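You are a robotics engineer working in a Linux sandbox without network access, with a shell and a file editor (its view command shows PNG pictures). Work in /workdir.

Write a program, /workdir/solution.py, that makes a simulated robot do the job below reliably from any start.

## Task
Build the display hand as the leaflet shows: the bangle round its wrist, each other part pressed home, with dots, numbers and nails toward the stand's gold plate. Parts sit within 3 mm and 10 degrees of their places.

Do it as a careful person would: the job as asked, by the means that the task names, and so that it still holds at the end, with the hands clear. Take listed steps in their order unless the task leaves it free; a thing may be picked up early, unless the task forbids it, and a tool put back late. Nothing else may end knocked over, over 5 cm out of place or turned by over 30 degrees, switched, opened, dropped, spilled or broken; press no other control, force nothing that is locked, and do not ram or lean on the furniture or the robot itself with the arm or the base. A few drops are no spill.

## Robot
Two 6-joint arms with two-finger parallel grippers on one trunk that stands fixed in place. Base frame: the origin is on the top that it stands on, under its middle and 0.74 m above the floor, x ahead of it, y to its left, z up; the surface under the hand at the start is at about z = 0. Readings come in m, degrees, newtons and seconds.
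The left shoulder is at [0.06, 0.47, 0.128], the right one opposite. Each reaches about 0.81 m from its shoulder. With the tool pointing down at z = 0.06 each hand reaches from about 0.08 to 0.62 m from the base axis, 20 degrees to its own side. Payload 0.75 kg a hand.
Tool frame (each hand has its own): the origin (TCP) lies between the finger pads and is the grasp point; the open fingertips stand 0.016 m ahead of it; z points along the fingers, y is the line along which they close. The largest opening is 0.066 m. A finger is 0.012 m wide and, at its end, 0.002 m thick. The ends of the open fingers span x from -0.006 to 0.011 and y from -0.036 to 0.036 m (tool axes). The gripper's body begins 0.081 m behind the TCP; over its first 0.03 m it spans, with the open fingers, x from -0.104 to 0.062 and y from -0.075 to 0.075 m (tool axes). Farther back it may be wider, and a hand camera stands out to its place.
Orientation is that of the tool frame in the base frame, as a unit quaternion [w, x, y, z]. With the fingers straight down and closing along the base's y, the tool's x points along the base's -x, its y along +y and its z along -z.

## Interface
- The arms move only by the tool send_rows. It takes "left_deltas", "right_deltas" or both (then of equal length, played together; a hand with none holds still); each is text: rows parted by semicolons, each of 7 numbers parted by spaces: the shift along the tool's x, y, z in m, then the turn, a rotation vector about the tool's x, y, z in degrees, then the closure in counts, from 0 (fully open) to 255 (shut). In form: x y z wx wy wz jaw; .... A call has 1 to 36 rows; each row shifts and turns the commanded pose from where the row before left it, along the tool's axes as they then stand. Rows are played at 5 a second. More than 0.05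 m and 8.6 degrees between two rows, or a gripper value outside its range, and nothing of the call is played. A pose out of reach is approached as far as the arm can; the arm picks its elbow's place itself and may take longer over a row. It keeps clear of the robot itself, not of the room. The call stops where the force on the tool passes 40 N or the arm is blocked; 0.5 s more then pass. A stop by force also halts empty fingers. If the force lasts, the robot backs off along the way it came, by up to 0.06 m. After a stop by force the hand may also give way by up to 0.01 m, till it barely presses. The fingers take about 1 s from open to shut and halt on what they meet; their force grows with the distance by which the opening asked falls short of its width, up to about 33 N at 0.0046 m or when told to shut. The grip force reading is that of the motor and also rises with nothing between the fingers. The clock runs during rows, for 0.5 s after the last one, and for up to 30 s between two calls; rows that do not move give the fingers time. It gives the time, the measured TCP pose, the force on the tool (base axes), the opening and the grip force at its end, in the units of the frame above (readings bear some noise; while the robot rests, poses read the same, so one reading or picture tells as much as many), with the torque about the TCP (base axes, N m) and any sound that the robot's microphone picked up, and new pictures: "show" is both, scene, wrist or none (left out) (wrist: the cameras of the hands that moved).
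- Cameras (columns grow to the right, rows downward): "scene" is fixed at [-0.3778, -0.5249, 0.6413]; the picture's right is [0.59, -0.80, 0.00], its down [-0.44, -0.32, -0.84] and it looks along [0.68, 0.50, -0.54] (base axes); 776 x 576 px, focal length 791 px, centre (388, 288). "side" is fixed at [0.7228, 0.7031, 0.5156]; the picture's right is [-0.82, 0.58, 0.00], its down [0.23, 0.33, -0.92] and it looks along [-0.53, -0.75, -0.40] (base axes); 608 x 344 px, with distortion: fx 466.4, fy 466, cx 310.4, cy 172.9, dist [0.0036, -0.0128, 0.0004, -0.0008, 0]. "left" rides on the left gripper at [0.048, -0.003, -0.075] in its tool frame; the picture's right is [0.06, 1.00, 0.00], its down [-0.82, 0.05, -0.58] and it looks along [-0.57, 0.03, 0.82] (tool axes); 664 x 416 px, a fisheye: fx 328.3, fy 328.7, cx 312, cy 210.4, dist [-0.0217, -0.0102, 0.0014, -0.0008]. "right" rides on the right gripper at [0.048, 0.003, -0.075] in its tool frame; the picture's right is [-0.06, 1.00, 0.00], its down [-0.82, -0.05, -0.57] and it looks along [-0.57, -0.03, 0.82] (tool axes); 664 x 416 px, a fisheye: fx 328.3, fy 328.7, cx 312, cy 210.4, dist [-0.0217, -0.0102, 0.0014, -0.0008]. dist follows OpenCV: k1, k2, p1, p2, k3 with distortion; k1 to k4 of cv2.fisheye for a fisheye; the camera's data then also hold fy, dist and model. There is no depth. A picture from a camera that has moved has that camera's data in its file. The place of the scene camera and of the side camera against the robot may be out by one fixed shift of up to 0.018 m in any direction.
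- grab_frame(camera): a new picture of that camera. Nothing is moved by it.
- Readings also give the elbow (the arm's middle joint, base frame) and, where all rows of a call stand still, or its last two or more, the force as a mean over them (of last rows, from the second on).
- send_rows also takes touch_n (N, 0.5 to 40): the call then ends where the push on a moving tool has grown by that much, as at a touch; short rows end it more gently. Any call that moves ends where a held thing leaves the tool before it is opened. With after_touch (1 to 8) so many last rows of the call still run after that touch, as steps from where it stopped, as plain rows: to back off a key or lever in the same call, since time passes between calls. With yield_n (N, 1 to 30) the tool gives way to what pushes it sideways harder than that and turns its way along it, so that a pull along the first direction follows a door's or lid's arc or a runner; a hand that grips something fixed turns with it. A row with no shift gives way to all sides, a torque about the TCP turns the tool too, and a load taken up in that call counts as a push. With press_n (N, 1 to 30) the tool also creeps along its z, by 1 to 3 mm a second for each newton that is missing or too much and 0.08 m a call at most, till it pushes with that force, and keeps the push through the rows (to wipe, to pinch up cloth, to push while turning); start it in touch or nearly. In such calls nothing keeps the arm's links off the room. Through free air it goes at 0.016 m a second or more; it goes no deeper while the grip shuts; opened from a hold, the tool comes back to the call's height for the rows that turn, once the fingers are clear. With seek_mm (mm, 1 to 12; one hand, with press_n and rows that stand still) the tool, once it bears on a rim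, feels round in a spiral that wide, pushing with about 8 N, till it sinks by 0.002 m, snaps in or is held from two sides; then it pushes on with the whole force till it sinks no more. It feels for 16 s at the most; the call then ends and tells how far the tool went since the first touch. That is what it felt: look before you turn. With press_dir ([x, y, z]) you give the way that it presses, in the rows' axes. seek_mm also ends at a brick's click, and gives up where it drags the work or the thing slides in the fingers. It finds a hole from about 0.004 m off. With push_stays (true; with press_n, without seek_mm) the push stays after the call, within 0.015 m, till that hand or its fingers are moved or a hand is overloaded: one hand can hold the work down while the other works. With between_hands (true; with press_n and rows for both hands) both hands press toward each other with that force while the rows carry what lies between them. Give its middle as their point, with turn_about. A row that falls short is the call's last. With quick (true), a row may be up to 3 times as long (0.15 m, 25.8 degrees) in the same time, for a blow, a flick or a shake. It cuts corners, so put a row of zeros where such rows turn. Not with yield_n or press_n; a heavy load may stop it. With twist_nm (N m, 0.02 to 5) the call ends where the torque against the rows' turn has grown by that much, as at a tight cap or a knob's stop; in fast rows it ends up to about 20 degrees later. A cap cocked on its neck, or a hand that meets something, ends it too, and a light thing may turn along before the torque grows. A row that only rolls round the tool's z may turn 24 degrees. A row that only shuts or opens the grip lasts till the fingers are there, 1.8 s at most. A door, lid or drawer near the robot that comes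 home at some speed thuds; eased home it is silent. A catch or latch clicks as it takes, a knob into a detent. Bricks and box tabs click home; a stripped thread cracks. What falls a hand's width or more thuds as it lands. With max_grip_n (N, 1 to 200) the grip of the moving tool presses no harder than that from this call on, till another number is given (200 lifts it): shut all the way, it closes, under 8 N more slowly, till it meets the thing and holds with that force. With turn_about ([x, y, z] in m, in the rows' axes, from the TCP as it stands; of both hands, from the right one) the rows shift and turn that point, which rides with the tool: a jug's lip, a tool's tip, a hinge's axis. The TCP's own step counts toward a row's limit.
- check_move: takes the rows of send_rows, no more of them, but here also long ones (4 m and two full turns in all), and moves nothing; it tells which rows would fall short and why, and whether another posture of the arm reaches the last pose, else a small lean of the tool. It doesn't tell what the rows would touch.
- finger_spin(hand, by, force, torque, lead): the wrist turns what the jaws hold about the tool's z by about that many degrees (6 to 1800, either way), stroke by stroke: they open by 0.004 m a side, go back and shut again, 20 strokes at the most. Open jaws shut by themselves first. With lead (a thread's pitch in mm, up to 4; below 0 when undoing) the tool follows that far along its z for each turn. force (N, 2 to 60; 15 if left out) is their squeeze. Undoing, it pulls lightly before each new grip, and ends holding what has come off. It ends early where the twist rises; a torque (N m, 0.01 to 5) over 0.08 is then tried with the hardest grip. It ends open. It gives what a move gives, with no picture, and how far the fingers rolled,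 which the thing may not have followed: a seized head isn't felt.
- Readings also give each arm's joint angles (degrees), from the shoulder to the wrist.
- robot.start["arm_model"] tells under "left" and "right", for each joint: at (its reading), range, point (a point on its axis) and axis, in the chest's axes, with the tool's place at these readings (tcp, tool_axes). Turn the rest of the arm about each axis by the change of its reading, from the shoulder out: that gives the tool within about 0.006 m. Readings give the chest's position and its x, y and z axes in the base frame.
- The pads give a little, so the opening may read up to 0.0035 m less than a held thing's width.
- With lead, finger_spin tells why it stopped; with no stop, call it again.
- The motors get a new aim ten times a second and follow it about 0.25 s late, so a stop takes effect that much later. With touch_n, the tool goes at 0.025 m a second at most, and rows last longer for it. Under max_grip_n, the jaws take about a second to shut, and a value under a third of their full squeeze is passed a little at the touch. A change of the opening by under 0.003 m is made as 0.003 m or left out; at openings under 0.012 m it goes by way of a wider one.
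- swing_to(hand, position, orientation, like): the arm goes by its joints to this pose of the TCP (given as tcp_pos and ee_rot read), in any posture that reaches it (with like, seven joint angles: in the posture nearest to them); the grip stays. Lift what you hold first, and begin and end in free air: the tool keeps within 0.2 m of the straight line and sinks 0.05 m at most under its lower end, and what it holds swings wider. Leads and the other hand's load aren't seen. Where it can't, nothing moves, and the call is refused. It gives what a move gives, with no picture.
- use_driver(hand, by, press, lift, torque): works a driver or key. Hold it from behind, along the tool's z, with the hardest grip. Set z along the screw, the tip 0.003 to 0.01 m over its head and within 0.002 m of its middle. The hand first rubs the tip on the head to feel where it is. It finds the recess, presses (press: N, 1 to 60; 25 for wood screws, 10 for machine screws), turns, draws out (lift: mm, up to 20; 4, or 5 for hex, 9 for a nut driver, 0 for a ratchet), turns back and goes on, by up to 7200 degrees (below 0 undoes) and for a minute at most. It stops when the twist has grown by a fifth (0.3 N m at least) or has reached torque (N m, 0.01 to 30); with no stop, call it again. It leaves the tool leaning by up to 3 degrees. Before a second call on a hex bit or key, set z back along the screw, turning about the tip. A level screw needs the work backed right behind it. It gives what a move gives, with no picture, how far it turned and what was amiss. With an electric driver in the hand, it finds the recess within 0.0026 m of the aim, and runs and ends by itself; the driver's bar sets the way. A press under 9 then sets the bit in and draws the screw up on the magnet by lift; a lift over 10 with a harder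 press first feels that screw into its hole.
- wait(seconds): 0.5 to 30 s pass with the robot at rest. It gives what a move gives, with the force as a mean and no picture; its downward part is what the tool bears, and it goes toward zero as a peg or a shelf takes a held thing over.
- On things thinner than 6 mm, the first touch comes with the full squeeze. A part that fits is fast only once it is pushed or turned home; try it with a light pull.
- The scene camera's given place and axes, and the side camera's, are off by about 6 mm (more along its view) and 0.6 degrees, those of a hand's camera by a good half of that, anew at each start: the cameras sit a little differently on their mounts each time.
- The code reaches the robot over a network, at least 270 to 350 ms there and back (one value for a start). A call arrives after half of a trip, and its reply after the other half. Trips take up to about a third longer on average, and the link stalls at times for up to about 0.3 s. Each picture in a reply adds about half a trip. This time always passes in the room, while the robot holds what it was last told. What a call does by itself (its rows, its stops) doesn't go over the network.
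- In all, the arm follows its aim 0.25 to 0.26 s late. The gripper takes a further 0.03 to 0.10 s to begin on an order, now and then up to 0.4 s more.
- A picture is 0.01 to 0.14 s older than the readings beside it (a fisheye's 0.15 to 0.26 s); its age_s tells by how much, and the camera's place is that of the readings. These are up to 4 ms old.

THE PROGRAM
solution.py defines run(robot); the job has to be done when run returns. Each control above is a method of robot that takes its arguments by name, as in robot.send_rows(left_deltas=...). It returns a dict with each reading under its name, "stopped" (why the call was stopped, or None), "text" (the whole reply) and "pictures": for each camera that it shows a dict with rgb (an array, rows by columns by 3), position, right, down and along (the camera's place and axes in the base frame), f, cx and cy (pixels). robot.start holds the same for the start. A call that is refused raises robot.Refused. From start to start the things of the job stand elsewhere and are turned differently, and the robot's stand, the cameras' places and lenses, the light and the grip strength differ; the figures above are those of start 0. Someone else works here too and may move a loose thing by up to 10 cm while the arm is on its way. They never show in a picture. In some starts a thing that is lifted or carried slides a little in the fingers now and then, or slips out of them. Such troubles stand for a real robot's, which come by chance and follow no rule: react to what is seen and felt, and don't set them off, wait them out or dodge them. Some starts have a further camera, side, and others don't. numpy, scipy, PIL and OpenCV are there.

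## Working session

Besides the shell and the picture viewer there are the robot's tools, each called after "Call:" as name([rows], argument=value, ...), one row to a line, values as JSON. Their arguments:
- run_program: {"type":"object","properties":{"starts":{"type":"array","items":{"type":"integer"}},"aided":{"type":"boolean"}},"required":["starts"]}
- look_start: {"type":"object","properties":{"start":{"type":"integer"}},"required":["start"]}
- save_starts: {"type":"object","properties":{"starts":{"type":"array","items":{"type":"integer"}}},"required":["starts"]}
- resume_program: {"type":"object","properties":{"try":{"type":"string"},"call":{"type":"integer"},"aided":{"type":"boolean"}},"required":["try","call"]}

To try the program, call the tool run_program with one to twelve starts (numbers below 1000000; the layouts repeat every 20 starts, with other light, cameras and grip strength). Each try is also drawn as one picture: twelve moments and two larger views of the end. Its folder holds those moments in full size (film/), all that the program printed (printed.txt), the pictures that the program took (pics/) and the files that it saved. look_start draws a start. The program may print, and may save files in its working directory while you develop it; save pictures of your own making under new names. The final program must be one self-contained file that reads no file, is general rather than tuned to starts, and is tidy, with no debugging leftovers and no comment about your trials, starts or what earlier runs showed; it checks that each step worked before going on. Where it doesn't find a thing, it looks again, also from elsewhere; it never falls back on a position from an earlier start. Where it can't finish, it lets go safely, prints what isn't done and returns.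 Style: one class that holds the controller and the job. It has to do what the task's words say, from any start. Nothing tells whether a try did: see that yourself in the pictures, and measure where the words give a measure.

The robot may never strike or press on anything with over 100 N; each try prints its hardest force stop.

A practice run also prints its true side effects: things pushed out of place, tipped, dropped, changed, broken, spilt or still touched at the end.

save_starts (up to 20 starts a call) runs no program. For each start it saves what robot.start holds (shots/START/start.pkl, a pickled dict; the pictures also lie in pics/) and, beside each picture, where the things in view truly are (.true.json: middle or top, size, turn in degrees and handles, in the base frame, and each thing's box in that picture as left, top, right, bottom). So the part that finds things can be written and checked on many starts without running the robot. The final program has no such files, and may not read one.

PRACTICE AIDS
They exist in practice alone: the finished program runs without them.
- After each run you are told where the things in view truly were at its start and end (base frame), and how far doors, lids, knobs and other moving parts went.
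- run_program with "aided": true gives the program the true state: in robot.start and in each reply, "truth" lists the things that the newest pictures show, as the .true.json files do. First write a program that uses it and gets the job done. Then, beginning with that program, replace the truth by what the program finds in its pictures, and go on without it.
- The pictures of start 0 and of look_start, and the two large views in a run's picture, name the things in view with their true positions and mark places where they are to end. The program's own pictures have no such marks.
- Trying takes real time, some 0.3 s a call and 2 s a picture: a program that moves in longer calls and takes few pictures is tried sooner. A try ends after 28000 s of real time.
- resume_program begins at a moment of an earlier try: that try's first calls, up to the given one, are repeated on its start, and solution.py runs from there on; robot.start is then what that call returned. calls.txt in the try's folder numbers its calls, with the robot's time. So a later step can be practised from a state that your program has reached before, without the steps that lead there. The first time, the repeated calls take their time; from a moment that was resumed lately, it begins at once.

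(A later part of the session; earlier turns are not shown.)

```bash
cd /workdir && ls && wc -l src/*.py && cat make.sh && cat src/a_geom.py src/b_models.py
```

```text
__pycache__
ba.py
ba1.py
ba2.py
ba4.pkl
ba5.pkl
ba6.pkl
cm.py
collect.py
crop.py
dbg.py
dev.py
ed.py
exp1.py
fake.py
fk.sh
fk2.py
ins.py
jaw.py
jl.py
kin.py
lk.py
make.sh
mdl0.py
mdl1.py
mont.py
notes.py
om.py
p008.pkl
pics
prog.py
prog007.py
prog014.py
prog015.py
rect.py
replay.py
rp.py
runs
shots
solution.py
src
src_old
start0
t1.py
t10.py
t11.py
t12.py
t13.py
t14.py
t15.py
t16.py
t17.py
t18.py
t19.py
t2.py
t20.py
t21.py
t22.py
t23.py
t24.py
t25.py
t26.py
t27.py
t3.py
t4.py
t5.py
t6.py
t7.py
t8.py
t9.py
tl.py
unwrap.py
v
vis.py
  155 src/a_geom.py
  229 src/b_models.py
  247 src/c_vision.py
   24 src/d_misc.py
  504 src/e_core.py
  131 src/f_find.py
  236 src/f_job.py
   56 src/g_main.py
 1582 total
cd /workdir && cat src/*.py > prog.py
"""Builds the display hand: wrist, bangle and palm with the left arm, fingers and nails with the right.

The outlines of the parts and of the jaws are matched in the hand cameras' pictures. One Kalman
filter holds where every part is and how each arm's readings differ from where it truly stands.
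"""
from itertools import combinations, product
from types import SimpleNamespace as Record

import cv2
import numpy as np
from scipy.ndimage import gaussian_filter1d, uniform_filter1d
from scipy.optimize import linear_sum_assignment
from scipy.spatial import ConvexHull
from scipy.spatial.transform import Rotation

MM = 0.001
DEG = np.pi / 180


# ---------------------------------------------------------------- rigid motions

def frame(shift=(0, 0, 0), turn=(0, 0, 0)):
    pose = np.eye(4)
    pose[:3, :3] = cv2.Rodrigues(np.array(turn, float))[0]
    pose[:3, 3] = shift
    return pose


def from_axes(axes, position):
    return frame(position, Rotation.from_matrix(np.array(axes).T).as_rotvec())


def upright(x, y, z, yaw=0.0):
    return frame((x, y, z), (0, 0, yaw))


def pointing(azimuth, tilt=0.0, roll=0.0):
    """A tool that points down, its camera looking toward the azimuth, its tip swung ahead by tilt."""
    return (frame(turn=(0, 0, azimuth)) @ frame(turn=(roll, 0, 0))
            @ frame(turn=(0, np.pi - tilt, 0)))


def inverse(pose):
    back = np.eye(4)
    back[:3, :3] = pose[:3, :3].T
    back[:3, 3] = -pose[:3, :3].T @ pose[:3, 3]
    return back


def apply(pose, points):
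    return np.asarray(points) @ pose[:3, :3].T + pose[:3, 3]


def moved(pose, step):
    """The pose after a shift and a turn along its own axes."""
    return pose @ frame(step[:3], step[3:])


def step_to(start, end):
    between = inverse(start) @ end
    return np.r_[between[:3, 3], cv2.Rodrigues(between[:3, :3])[0].ravel()]


def shifted(pose, shift):
    return frame(shift) @ pose


def adjoint(pose):
    turn, (x, y, z) = pose[:3, :3], pose[:3, 3]
    result = np.zeros((6, 6))
    result[:3, :3] = result[3:, 3:] = turn
    result[:3, 3:] = np.array([[0, -z, y], [z, 0, -x], [-y, x, 0]]) @ turn
    return result


def yaw_of(pose):
    return np.arctan2(pose[1, 0], pose[0, 0])


def wrapped(angle, period=2 * np.pi):
    return (angle + period / 2) % period - period / 2


def unit(vectors):
    return vectors / np.maximum(np.linalg.norm(vectors, axis=-1, keepdims=True), 1e-12)


def doubt(*sigmas):
    """A pose's covariance from three deviations in mm and three in degrees."""
    return np.diag(np.square(np.array(sigmas) * ([MM] * 3 + [DEG] * 3)))


# ---------------------------------------------------------------- the arms

JOINTS = [0, 1, 3, 4, 5, 6]
STIFFNESS = np.array([43.0, 265.0, 227.0, 10.0, 37.0, 10.0])  # N m per radian
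LAG_RISING = np.array([0.17, -0.2, 0.1, 0.27, 0.1, 0.3]) * DEG  # command less reading
LAG_FALLING = np.array([-0.17, -1.35, -0.95, -0.27, -0.3, -0.3]) * DEG
JOINT_ERROR = np.array([1.0, 0.7, 0.7, 3.0, 2.5, 3.0]) * DEG  # of the readings
OPENING = 0.066


def chain_of(start, hand):
    """The arm's joint axes and its tool, seen from its shoulder."""
    model = start["arm_model"][hand]
    chest = from_axes(start["chest axes"], start["chest position"])
    points = apply(chest, np.array(model["point"])[JOINTS])
    shoulder = frame(points[1])
    return Record(
        shoulder=shoulder, points=points - points[1],
        axes=unit(np.array(model["axis"])[JOINTS] @ chest[:3, :3].T),
        rest=np.array(model["at"])[JOINTS] * DEG, limits=np.array(model["range"])[JOINTS] * DEG,
        tool=inverse(shoulder) @ chest @ from_axes(model["tool_axes"], model["tcp"]))


def forward(chain, joints):
    """The tool's pose from the shoulder, and its steps along its own axes for each joint."""
    link = np.eye(4)
    points, axes = [], []
    for point, axis, angle in zip(chain.points, chain.axes, joints - chain.rest):
        points.append(apply(link, point))
        axes.append(link[:3, :3] @ axis)
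        hinge = frame(turn=axis * angle)
        hinge[:3, 3] = point - hinge[:3, :3] @ point
        link = link @ hinge
    tool = link @ chain.tool
    rates = np.cross(axes, tool[:3, 3] - np.array(points))
    return tool, np.r_[(rates @ tool[:3, :3]).T, (np.array(axes) @ tool[:3, :3]).T]


def backward(chain, tool, seed=None):
    """Joint angles for a tool pose from the shoulder, elbow up; None if out of reach."""
    joints = seed
    if seed is None:
        wrist = apply(tool, (0, 0, -0.2))
        joints = np.array([chain.axes[0, 2] * np.arctan2(wrist[1], wrist[0]), 0.2, 1.4, 0, 1.4, 0])
        pose, rates = forward(chain, joints)
        joints[5] = rates[5, 5] * step_to(pose, tool)[5]
    for _ in range(14):
        pose, rates = forward(chain, joints)
        miss = step_to(pose, tool)
        if np.abs(miss).max() < 2e-5:
            return joints if seed is not None else np.r_[joints[:5], wrapped(joints[5])]
        change = np.linalg.solve(rates.T @ rates + 1e-7 * np.eye(6), rates.T @ miss)
        joints = joints + change / max(1.0, np.abs(change).max() / 0.5)
    return None


def allowed(chain, joints):
    """Away from the joints' stops, from a straight or folded elbow and from a straight wrist."""
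    return (joints is not None and 24 * DEG < joints[2] < 150 * DEG and joints[4] > 15 * DEG
            and np.all(joints > chain.limits[:, 0] + 5 * DEG)
            and np.all(joints < chain.limits[:, 1] - 5 * DEG))


# ---------------------------------------------------------------- shapes, in mm
# Every part has its origin on its seat, z up, its front toward -y and the thumb's side toward -x.

# How an edge shows, going outward: the weight of any change, then of more light, warmth and red.
CUES = np.array([[1, 0, 0, 0], [0, 1, 0, 0], [0, -1, 0, 0], [0, 0, 1, 0], [0, 0, -1, 0],
                 [0, 0, 0.7, 0.7], [0.5, 0, -0.5, -0.5]])
ANY, DARK, BRIGHT, PALE, WARM, GREEN, SKIN = range(7)
UNSEEN = -1

# A finger's length, its radii from foot to top, its nail tip's radius and its socket on the palm.
DIGITS = {
    "thumb": (30, (9.34, 8.91, 9.18, 8.47), 8.3, (-56, 0, 46)),
    "little": (34, (7.03, 6.74, 6.92, 6.41), 6.33, (31.5, 0, 84)),
    "index": (44, (7.95, 7.64, 7.96, 7.37), 7.22, (-31.5, 0, 84)),
    "ring": (50, (7.78, 7.42, 7.68, 7.06), 6.96, (10.5, 0, 84)),
    "middle": (57, (8.29, 7.96, 8.17, 7.56), 7.35, (-10.5, 0, 84)),
}
# Colours as warmth and redness, and the colour of each finger's nail on the leaflet.
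TINTS = {"black": (0.03, 0.01), "skin": (0.33, 0.05), "jade": (-0.17, -0.55), "red": (0.9, 0.85),
         "pink": (0.25, 0.58), "gold": (0.68, -0.32), "purple": (-0.15, 0.9), "teal": (-0.48, -0.52)}
POLISH = {"thumb": "red", "index": "pink", "middle": "gold", "ring": "purple", "little": "teal"}


def oval(z, a, b=None, power=2.0, x=0.0, y=0.0, corners=32):
    angle = np.arange(corners) * 2 * np.pi / corners
    circle = np.c_[np.cos(angle), np.sin(angle)]
    flat = np.sign(circle) * np.abs(circle) ** (2 / power) * (a, b or a) + (x, y)
    return np.c_[flat, np.full(corners, z)]


def oblong(z, a, b=None, x=0.0, y=0.0):
    flat = np.array([[1, 1], [-1, 1], [-1, -1], [1, -1]]) * (a, b or a) + (x, y)
    return np.c_[flat, np.full(4, z)]


def hull_of(points, skin=False):
    planes = ConvexHull(points, qhull_options="QJ").equations
    middle = (points.min(0) + points.max(0)) / 2
    return Record(planes=planes[np.unique(planes.round(3), axis=0, return_index=True)[1]],
                  corners=points, middle=middle, skin=skin,
                  radius=np.linalg.norm(points - middle, axis=1).max())


def loft(rings, cue, top=UNSEEN, foot=None, closed=False):
    """The mesh edges of a body skinned over a stack of rings; cue tells how its outline shows."""
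    rings = np.array(rings, float) * MM
    size = rings.shape[1]
    ahead = np.roll(rings, -1, 1)
    faces = unit(np.cross(ahead[1:] - rings[:-1], rings[1:] - ahead[:-1]))
    lid = np.tile([0.0, 0.0, 1.0], (1, size, 1))
    bands = np.r_[faces[-1:], faces, faces[:1]] if closed else np.r_[-lid, faces, lid]
    start, end, one, other = (np.concatenate(pair).reshape(-1, 3) for pair in (
        (rings, rings[:-1]), (ahead, rings[1:]), (bands[:-1], np.roll(faces, 1, 1)),
        (bands[1:], faces)))
    outline, crease = np.full(len(start), cue), np.full(len(start), UNSEEN)
    outline[:size] = cue if foot is None else foot
    crease[(len(rings) - 1) * size:len(rings) * size] = top
    blocks = [rings[:, np.arange(k, k + 5) % size] for k in range(0, size, 4)] if closed else [rings]
    return Record(start=start, end=end, one=one, other=other, out=one + other, outline=outline,
                  crease=crease, hulls=[hull_of(block.reshape(-1, 3), cue == SKIN) for block in blocks])


def lines(start, end, out, facing, cue):
    """Edges drawn on a face, seen from the side that it is facing."""
    count = len(start)
    facing = np.tile(np.array(facing, float), (count, 1))
    return Record(start=np.array(start) * MM, end=np.array(end) * MM, one=facing, other=facing,
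                  out=np.array(out, float), outline=np.full(count, UNSEEN),
                  crease=np.full(count, cue), hulls=[])


def patch(ring, cue):
    ahead = np.roll(ring, -1, 0)
    return lines(ring, ahead, np.cross(ahead - ring, (0, 0, 1)), (0, 0, 1), cue)


def big_peg(z):
    peg = loft([oblong(z, 10.16, 6.15), oblong(z + 14.3, 10.16, 6.15), oblong(z + 16, 8.9, 5.1)],
               BRIGHT, foot=UNSEEN)
    peg.outline[12:16] = UNSEEN
    return peg


def shape_of(*pieces):
    shape = Record(**{key: np.concatenate([getattr(piece, key) for piece in pieces]) for key in
                      ("start", "end", "one", "other", "out", "outline", "crease")})
    shape.piece = np.concatenate([np.full(len(p.start), i) for i, p in enumerate(pieces)])
    shape.hulls = [(i, hull) for i, piece in enumerate(pieces) for hull in piece.hulls]
    points = np.concatenate([shape.start + share * (shape.end - shape.start)
                             for share in (0, 0.25, 0.5, 0.75)])
    shape.cloud = points[np.unique((points / (3 * MM)).round(), axis=0, return_index=True)[1]]
    return shape


def stand_shape():
    body = [oval(z, 78.4 - inset, 56 - inset, 2.95, corners=64)
            for z, inset in ((0, 0.8), (15.4, 0), (17, 1.5), (18, 4))]
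    return shape_of(loft(body, DARK), big_peg(18), patch(oblong(18.15, 22.5, 5.6, y=-46.8), WARM))


def wrist_shape():
    body = [oval(z, a, b, 2.25, corners=40)
            for z, a, b in ((0, 27.8, 20.95), (20, 25.95, 19.2), (40, 26.2, 19.1))]
    return shape_of(loft(body, SKIN, top=BRIGHT), big_peg(40))


def bangle_shape():
    rings = [oval(6 + 6.1 * np.sin(a), 33.85 + 4.37 * np.cos(a) - 2.49 * np.sin(a) ** 2, corners=40)
             for a in np.linspace(-np.pi, np.pi, 13)]
    return shape_of(loft(rings, GREEN, closed=True))


def palm_shape():
    body = [oval(z, a, b, power, corners=40) for z, a, b, power in (
        (0, 25.7, 19, 2.33), (10, 29.4, 18.8, 2.33), (22, 34.8, 17.7, 2.57), (36, 38.7, 16, 2.81),
        (50, 41.1, 14.35, 2.81), (66, 42, 12.5, 3.8), (84, 42, 10.2, 4.74))]
    ball = [oval(z, a, b, x=x) for z, a, b, x in (
        (12, 14.2, 14.2, -27.1), (20, 16.5, 15, -35), (28, 17, 14, -43.2), (37, 13.9, 11.9, -52.1),
        (46, 10.3, 10.3, -56))]
    sockets = [patch(oblong(z - 0.4, 3.95, 3.15, x=x), DARK) for *_, (x, _, z) in DIGITS.values()]
    return shape_of(loft(body, SKIN, top=ANY), loft(ball, SKIN, top=ANY), *sockets)


def finger_shape(length, radii):
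    body = [oval(length * k / 3, radius) for k, radius in enumerate(radii)]
    upper = [oblong(length + z, 3.2 - inset, 2.35 - inset) for z, inset in ((0, 0), (6.1, 0), (7.6, 0.85))]
    lower = [oblong(-10.7, 3.6, 2.8), oblong(0, 3.7, 2.9)]
    return shape_of(loft(body, SKIN, top=ANY), loft(upper, PALE, foot=UNSEEN), loft(lower, UNSEEN))


def nail_shape(radius):
    body = [oval(0, radius - 0.1)] + [oval(12.3 + 10.5 * np.sin(a), radius * np.cos(a))
                                      for a in np.linspace(0, 1.5, 7)]
    plate = [oval(z, radius * wide, 2.05 * thick, y=1.5 - radius, corners=16) for z, wide, thick in
             zip(np.linspace(8.4, 34, 5), (0.41, 0.79, 0.74, 0.58, 0.05), (0.6, 1, 1, 0.8, 0.2))]
    return shape_of(loft(body, SKIN), loft(plate, ANY))


# The gripper in its tool frame. A jaw's sections: z, then x from and to, y from and to past the opening.
JAW = ((15.9, -2.8, 6.9, 0, 1.8), (-10, -12.3, 12.1, 2.6, 13.3), (-40, -23.3, 20, 5.7, 27),
       (-81, -30, 30, 5.7, 35))
PINCH = np.array([2.0, 0.0, 13.0]) * MM
TIPS = np.array([2.0, 0.0, 15.9]) * MM
EXTREMES = np.array([(0, 0, 16), (0, 75, -81), (0, -75, -81), (-104, 0, -95), (70, 0, -70)]) * MM


def jaw_edges(width):
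    """Tip, inner and outer edge of both jaws, as the hand's camera sees them."""
    half = width / MM / 2
    start = np.array([[5, half, 15.9], [-3.4, half + 0.2, 14.2], [11.3, half + 11.5, -6.1]])
    end = np.array([[-0.8, half, 15.9], [-21.2, half + 5.1, -34.4], [7.2, half + 2.4, 14.6]])
    out = np.array([[0, -1, 0], [0, -1, 0], [1, 1, 1]])
    return shape_of(*(lines(start * flip, end * flip, out * flip, (0, 0, 0), DARK)
                      for flip in ((1, 1, 1), (1, -1, 1))))


def jaw_shadow(width, side):
    """A jaw's outline with a rim round it, for leaving it out of the picture."""
    corners = np.array([[-30, 6.6, -62], [-3.2, -0.6, 16.5], [7.6, -0.6, 16.5], [7.6, 2.2, 16.5],
                        [12.8, 14, -9.5], [14, 24, -23], [20, 90, -52], [-10, 90, -90]])
    return (corners + (0, width / MM / 2, 0)) * (1, side, 1) * MM


def gripper_hulls(width):
    half = width / MM / 2
    jaw = np.array([(x, half + y, z) for z, *span in JAW for x in span[:2] for y in span[2:]])
    boxes = [np.array(list(product(*span)), float) for span in (
        ((-104, 62), (-75, 75), (-170, -81)), ((30, 70), (-25, 25), (-90, -62)))]
    return [hull_of(points * MM) for points in (jaw, jaw * (1, -1, 1), *boxes)]


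def mark_of(centre, size, beside, facing, cue, strength):
    """A mark that tells a part's front: points on it and on either side of it."""
    points = np.array(list(product(*[np.linspace(-1, 1, 5)] * 3))) * size + centre
    return Record(points=np.array([points, points + beside, points - beside]) * MM,
                  facing=np.array(facing), cue=cue, strength=strength)


def part_list():
    """For each part: its looks, what it goes on and where, how deep, and where it is pinched."""
    parts = {}

    def add(name, kind, shape, tint, spots, mark, floor, host=None, seat=(0, 0, 0), depth=0,
            pinches=(), width=0):
        parts[name] = Record(
            kind=kind, shape=shape, tint=np.array(TINTS[tint]), spots=np.array(spots) * MM, mark=mark,
            floor=floor * MM, host=host, seat=frame(np.array(seat) * MM), depth=depth * MM,
            pinches=np.array(pinches) * MM, width=width * MM)

    add("stand", "stand", stand_shape(), "black", oval(18, 62, 32, corners=8),
        mark_of((0, -46.8, 18), (7, 3, 0), (33, 0, 0), (0, 0, 1), WARM, 0.13), 0)
    add("wrist", "wrist", wrist_shape(), "skin", oval(30, 19, 12, corners=6),
        mark_of((0, -19.6, 28), (2, 0, 2), (9, 0, 0), (0, -1, 0), WARM, 0.13), 4,
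        "stand", (0, 0, 18), 16, [(0, 0, 45.5)], 12.3)
    add("bangle", "bangle", bangle_shape(), "jade", oval(6, 33.85, corners=8), None, 4,
        "stand", (0, 0, 18), 56, [(0, 33.85, 7.8), (0, -33.85, 7.8)], 8.7)
    add("palm", "palm", palm_shape(), "skin", [(0, 0, 20), (-25, 0, 60), (25, 0, 60), (-48, 0, 33)],
        None, 4, "wrist", (0, 0, 40), 16, [(0, 0, 72)], 24)
    for name, (length, radii, _, socket) in DIGITS.items():
        add(name, "finger", finger_shape(length, radii), "skin", [(0, 0, 3), (0, 0, length / 3)],
            mark_of((0, -radii[0] + 0.4, 8), (2.5, 0, 2.8), (0, 0, 6.3), (0, -1, 0), DARK, 0.07), 17,
            "palm", socket, 11, [(0, 0, length - 9), (0, 0, length - 5)], 2 * radii[3] + 0.3)
    for name, (length, _, radius, _) in DIGITS.items():
        add(name + " nail", "nail", nail_shape(radius), POLISH[name],
            [(x, 1 - radius, z) for x in (-1.5, 1.5) for z in (22, 27)], None, 4,
            name, (0, 0, length), 8, [(0, 0, 10)], 2 * radius + 0.4)
    return parts


def rests_of(part):
    """The poses in which a part may stand, seen from the table beneath it."""
    turns = {"stand": range(0, 360, 15), "wrist": range(0, 180, 20), "palm": range(0, 360, 15),
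             "nail": range(0, 360, 45)}.get(part.kind, [90])
    return [upright(0, 0, part.floor, turn * DEG) for turn in turns]


def grasps_of(part):
    """The poses that the jaws may take on a part, each with how awkward it is."""
    tilts, rolls = (0, 6, 12, 19, 26, 34), (0,)
    azimuths = range(0, 360, 15) if part.kind in ("finger", "nail") else (0, 180)
    if part.kind == "palm":
        rolls = (0, -7, 7)
    for pinch, azimuth, tilt, roll in product(part.pinches, azimuths, tilts, rolls):
        awkward = ((tilt - 5) / 20) ** 2 + abs(roll) / 3 + (pinch[2] - part.pinches[0, 2]) / (5 * MM)
        if part.kind == "bangle":
            roll = -20 * np.sign(pinch[1]) * np.cos(azimuth * DEG)
        yield awkward, frame(pinch) @ pointing(azimuth * DEG, tilt * DEG, roll * DEG) @ frame(-PINCH)
```

```bash
cd /workdir && cat src/c_vision.py src/d_misc.py
```

```text
# ---------------------------------------------------------------- pictures

def view_of(picture):
    rgb = cv2.GaussianBlur(picture["rgb"].astype(np.float32), (0, 0), 0.7)
    red, green, blue = np.moveaxis(rgb, 2, 0)
    light = 0.3 * red + 0.5 * green + 0.2 * blue
    tones = np.dstack([light, (red - blue) / (light + 15), (red - 2 * green + blue) / (light + 15)])
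    soft = cv2.GaussianBlur(tones, (0, 0), 2)
    scale = np.dstack([2 / (soft[..., 0] + 25), np.full(light.shape + (2,), 2.0)]).astype(np.float32)
    return Record(
        rgb=rgb, tones=tones, slopes=[np.gradient(soft, axis=axis) * scale for axis in (1, 0)],
        focal=np.array([picture["f"], picture["fy"]]), bend=np.array(picture["dist"][:4]),
        centre=np.array([picture["cx"], picture["cy"]]), size=np.array(light.shape[::-1]),
        hidden=np.zeros(light.shape, np.uint8))


def project(view, points):
    """Fisheye pixels of points in the camera's frame."""
    aside = np.maximum(np.hypot(points[..., 0], points[..., 1]), 1e-9)
    angle = np.arctan2(aside, points[..., 2])
    bent = angle * np.polyval(np.r_[view.bend[::-1], 1], np.minimum(angle ** 2, 2))
    return points[..., :2] * (bent / aside)[..., None] * view.focal + view.centre


def rays_of(view, pixels):
    flat = (np.asarray(pixels, float) - view.centre) / view.focal
    angle = bent = np.maximum(np.linalg.norm(flat, axis=-1, keepdims=True), 1e-9)
    for _ in range(8):
        angle = bent / np.polyval(np.r_[view.bend[::-1], 1], angle ** 2)
    return np.concatenate([flat * np.sin(angle) / bent, np.cos(angle)], -1)


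def lookup(image, pixels):
    return cv2.remap(image, np.asarray(pixels, np.float32), None, cv2.INTER_LINEAR,
                     borderMode=cv2.BORDER_REPLICATE)


def in_sight(view, pixels):
    column, row = np.moveaxis(np.clip(pixels.round().astype(int), 0, view.size - 1), -1, 0)
    return (np.all((pixels > 3) & (pixels < view.size - 4), -1) & (view.hidden[row, column] == 0)
            & (np.linalg.norm(pixels - view.centre, axis=-1) < 330))


def pierced(hull, eye, points):
    """For the rays from an eye through points: how far past each one they enter a convex body."""
    length = np.linalg.norm(points - eye, axis=1)
    rays = (points - eye) / length[:, None]
    toward = hull.middle - eye
    past = np.full(len(points), np.inf)
    near = toward @ toward - (rays @ toward) ** 2 < (hull.radius + MM) ** 2
    if near.any():
        rate = rays[near] @ hull.planes[:, :3].T
        at = (0.4 * MM - hull.planes @ np.r_[eye, 1]) / np.where(rate == 0, 1e-9, rate)
        enter, leave = np.where(rate < 0, at, -1).max(1), np.where(rate >= 0, at, 9).min(1)
        past[near] = np.where((enter < leave) & (leave > 0), enter - length[near], np.inf)
    return past


def showing(shape, pose, others, points, piece, skin):
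    """Which points of a shape are neither hidden nor, being skin, seen against more skin."""
    clear = np.ones(len(points), bool)
    for other, place in [(shape, pose)] + others:
        back = inverse(place)
        local = apply(back @ pose, points)
        for number, hull in other.hulls:
            past = pierced(hull, back[:3, 3], local)
            lost = (past < -2 * MM) | (past < 1) & skin & hull.skin
            clear &= ~lost | (other is shape) & (piece == number)
    return clear


def outline(view, shape, pose, others, gap=3.0):
    """Points along those edges of a shape that the camera sees, a gap of pixels apart."""
    sight = inverse(pose)[:3, 3] - shape.start
    one, other = (np.sum(normal * sight, 1) >= 0 for normal in (shape.one, shape.other))
    cue = np.where(one != other, shape.outline, UNSEEN)
    cue = np.where((cue == UNSEEN) & (one | other), shape.crease, cue)
    edge = np.flatnonzero(cue != UNSEEN)
    ends = project(view, apply(pose, [shape.start[edge], shape.end[edge]]))
    length = np.minimum(np.linalg.norm(ends[1] - ends[0], axis=1), 400)
    marks = np.arange(gap / 2, length.sum(), gap)
    index = np.searchsorted(length.cumsum(), marks)
    edge, share = edge[index], (length.cumsum()[index] - marks) / length[index]
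    along = shape.end[edge] - shape.start[edge]
    points = shape.end[edge] - share[:, None] * along
    keep = in_sight(view, project(view, apply(pose, points)))
    keep[keep] = showing(shape, pose, others, points[keep], shape.piece[edge[keep]],
                         cue[edge[keep]] == SKIN)
    out = shape.out[edge]
    crease = (one & other)[edge] & np.any(shape.one != shape.other, 1)[edge]
    out[crease] = shape.one[edge[crease]] * (1, 1, 0)
    return Record(points=points[keep], along=along[keep], out=out[keep], cue=cue[edge[keep]])


def drawn(view, edges, pose):
    """The edge points' pixels, their outward normals and their motion with a step of the pose."""
    points = apply(pose, edges.points)
    pixels = project(view, points)
    rates = np.stack([project(view, points + 1e-5 * axis) - pixels for axis in pose[:3, :3].T], -1)
    rates /= 1e-5
    normals = unit(np.einsum("nij,nj->ni", rates, edges.along))[:, ::-1] * (1, -1)
    normals *= np.where(np.einsum("ni,nij,nj->n", normals, rates, edges.out) < 0, -1, 1)[:, None]
    return pixels, normals, np.concatenate([rates, np.cross(edges.points[:, None], rates)], -1)


def contrast(change, cue):
    """How well changes of tone (points by tries by 3) agree with each point's cue."""
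    size = np.sqrt(np.square(change) @ np.array([1, 1, 3], np.float32))
    return CUES[cue, :1] * size + np.einsum("nmk,nk->nm", change, CUES[cue, 1:])


def nearest_edges(view, pixels, normals, cue, reach):
    """For each point: how far along its normal the likeliest edge lies, and how clear that is."""
    steps = np.arange(-reach - 3, reach + 3.1, 0.5)
    line = pixels[:, None] + normals[:, None] * steps[:, None]
    tones = sum(lookup(view.tones, line + k * normals[:, None, ::-1] * (1, -1)) for k in (-1, 0, 1)) / 3
    change = 2 * gaussian_filter1d(tones, 1.5, axis=1, order=1)
    change[..., 0] /= uniform_filter1d(tones[..., 0], 9, axis=1) + 25
    fit = contrast(change, cue)
    before, here, after = fit[:, :-2], fit[:, 1:-1], fit[:, 2:]
    steps = steps[1:-1]
    peaks = (here >= before) & (here > after) & (here > 0) & (np.abs(steps) <= reach)
    score = np.sqrt(here * peaks) * np.exp(-0.5 * (steps / (0.8 * reach)) ** 2)
    best = np.arange(len(pixels)), score.argmax(1)
    bow = np.minimum(before + after - 2 * here, -1e-9)[best]
    offsets = steps[best[1]] + 0.5 * np.clip(0.5 * (before - after)[best] / bow, -1, 1)
    return offsets, np.clip((here[best] - 0.012) / 0.04, 0, 1) * peaks[best]


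def evidence(view, drawing, cue, steps):
    """How well a drawn outline lies on edges after each of some small steps of its pose."""
    pixels, normals, rates = drawing
    spots = (pixels[:, None] + np.swapaxes(rates @ steps.T, 1, 2)).astype(np.float32)
    change = sum(lookup(slope, spots) * part[:, None, None].astype(np.float32)
                 for slope, part in zip(view.slopes, normals.T))
    return np.tanh(np.maximum(contrast(change, cue), 0) / 0.05).mean(0)


def thinned(edges, most):
    few = slice(None, None, len(edges.cue) // most + 1)
    return Record(**{key: value[few] for key, value in vars(edges).items()})


def rough_fit(view, edges, pose, prior, spread):
    """The pose near this one whose outline lies best on edges, by a narrowing random search."""
    drawing = drawn(view, edges, pose)
    metric = np.einsum("nij,nik->jk", drawing[2], drawing[2]) / len(edges.cue)
    stiffness = np.linalg.inv(spread)
    random = np.random.default_rng(0)
    best = np.zeros((1, 6))
    for width in (60, 10, 5, 2.5):
        root = np.linalg.cholesky(np.linalg.inv(stiffness / 1.5 + metric / width ** 2))
        tries = np.r_[best, best[random.integers(len(best), size=400)]
                      + random.normal(size=(400, 6)) @ root.T]
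        away = tries + step_to(prior, pose)
        cost = 0.004 * np.sum(away @ stiffness * away, 1) - evidence(view, drawing, edges.cue, tries)
        best = tries[np.argsort(cost)[:16]]
    return moved(pose, best[0])


def fine_fit(view, edges, pose, prior, spread, reaches):
    """Pulls the outline onto the edges. It may also lie a little outside or inside them all round."""
    stiffness = np.linalg.inv(spread)
    swell = 0.0
    for reach in reaches:
        pixels, normals, rates = drawn(view, edges, pose)
        offsets, clear = nearest_edges(view, pixels + swell * normals, normals, edges.cue, reach)
        slope = np.c_[np.einsum("ni,nij->nj", normals, rates), np.ones(len(pixels))]
        offsets, step = offsets + swell, np.r_[np.zeros(6), swell]
        for scale in (reach, reach / 2, reach / 3):
            miss = offsets - slope @ step
            weight = clear / (1 + (miss / max(scale, 0.8)) ** 2) ** 2
            info, pull = (slope.T * weight) @ slope, (slope.T * weight) @ offsets
            info[6, 6] += 1 / 0.3 ** 2
            held = np.r_[stiffness @ step_to(prior, pose), 0]
            step = np.linalg.solve(info + np.pad(stiffness, (0, 1)), pull - held)
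        fit = Record(
            at=pose, pose=moved(pose, step[:6]), count=len(pixels),
            info=info[:6, :6] - np.outer(info[6, :6], info[6, :6]) / info[6, 6],
            pull=pull[:6] - info[6, :6] * pull[6] / info[6, 6],
            quality=np.mean(np.minimum(2 * clear, 1) * np.exp(-0.5 * (offsets - slope @ step) ** 2)))
        pose, swell = fit.pose, step[6]
    return fit


def match(view, shape, prior, spread, others):
    """Fits a shape's pose in the camera's frame to the picture; None if too little of it shows."""
    pose = prior
    edges = outline(view, shape, pose, others, 5.0)
    if len(edges.cue) < 8:
        return None
    rates = drawn(view, edges, pose)[2]
    if np.einsum("nij,jk,nik->n", rates, spread, rates).mean() > 3 ** 2:
        pose = rough_fit(view, thinned(edges, 80), pose, prior, spread)
    for reaches in ((5, 4), (3, 2, 2)):
        edges = outline(view, shape, pose, others)
        if len(edges.cue) < 12:
            return None
        fit = fine_fit(view, edges, pose, prior, spread, reaches)
        pose = fit.pose
    return fit


def colouring(view, part, points):
    """How like a part's own colour the picture is at points (spots by tries by 3) before the camera."""
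    pixels = project(view, points)
    size = np.linalg.norm(part.tint)
    way = part.tint / size
    off = lookup(view.tones, pixels)[..., 1:] - part.tint
    off = np.hypot(off @ way / (0.1 + 0.4 * size), off @ (way[::-1] * (1, -1)) / (0.1 + 0.15 * size))
    return np.mean(np.exp(-0.5 * off ** 2) * in_sight(view, pixels), 0)


def marking(view, mark, pose):
    """How plainly a mark shows: above 1 if it is there. Where it is out of sight, 0.5."""
    points = apply(pose, mark.points)
    pixels = project(view, points)
    if not in_sight(view, pixels).all() or unit(points[0].mean(0)) @ pose[:3, :3] @ mark.facing > -0.3:
        return 0.5
    tones = lookup(view.tones, pixels)
    level = tones / (tones[0, :, 0].mean() + 25, 1, 1) @ CUES[mark.cue, 1:]
    return (np.median(level[1:], 1).min() - np.percentile(level[0], 20)) / mark.strength


def scan(view, camera, part, rests, centre, radius, count):
    """The likeliest poses of a part that is in one of its rests somewhere round a point."""
    size = np.ptp(part.shape.cloud[:, :2], axis=0).max()
    cell = 24 * MM if size < 30 * MM else 39 * MM
    shifts = np.array(list(product(*[np.linspace(-cell / 2, cell / 2, 13)] * 2, [0])))
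    back, found = inverse(camera), []
    for x, y in product(np.arange(-radius, radius + cell / 2, cell), repeat=2):
        for rest in rests if np.hypot(x, y) < radius + cell else []:
            place = shifted(rest, (centre[0] + x, centre[1] + y, 0))
            colour = colouring(view, part, apply(back, apply(place, part.spots)[:, None] + shifts))
            if colour.max() < 0.3:
                continue
            edges = thinned(outline(view, part.shape, back @ place, []), 60)
            if len(edges.cue) > 10:
                score = np.sqrt(colour) * evidence(view, drawn(view, edges, back @ place), edges.cue,
                                                   np.c_[shifts @ rest[:3, :3], 0 * shifts])
                found.append((score.max(), shifted(place, shifts[score.argmax()])))
    best = []
    for score, pose in sorted(found, key=lambda option: -option[0]):
        if len(best) < count and score > 0.2 and all(
                np.abs(step_to(pose, other) / ([cell / 2] * 3 + [1] * 3)).max() > 1 for other in best):
            best.append(pose)
    return best
# ---------------------------------------------------------------- readings and distances

def tool_reading(reply, hand):
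    turn = Rotation.from_quat(np.roll(reply[hand + "_ee_rot"], -1))
    return frame(reply[hand + "_tcp_pos"], turn.as_rotvec())


def camera_reading(picture):
    return from_axes([picture[key] for key in ("right", "down", "along")], picture["position"])


def clearance(pose, bulk, cloud):
    """The least distance of convex bodies at a pose from a cloud of points and from the trays."""
    least = 0.05
    for hull, place in bulk:
        place = pose @ place
        near = cloud[np.sum((cloud - apply(place, hull.middle)) ** 2, 1) < (hull.radius + least) ** 2]
        if len(near):
            depth = apply(inverse(place), near) @ hull.planes[:, :3].T + hull.planes[:, 3]
            least = min(least, depth.max(1).min())
        least = min(least, apply(place, hull.corners)[:, 2].min() - FLOOR)
    return least
```

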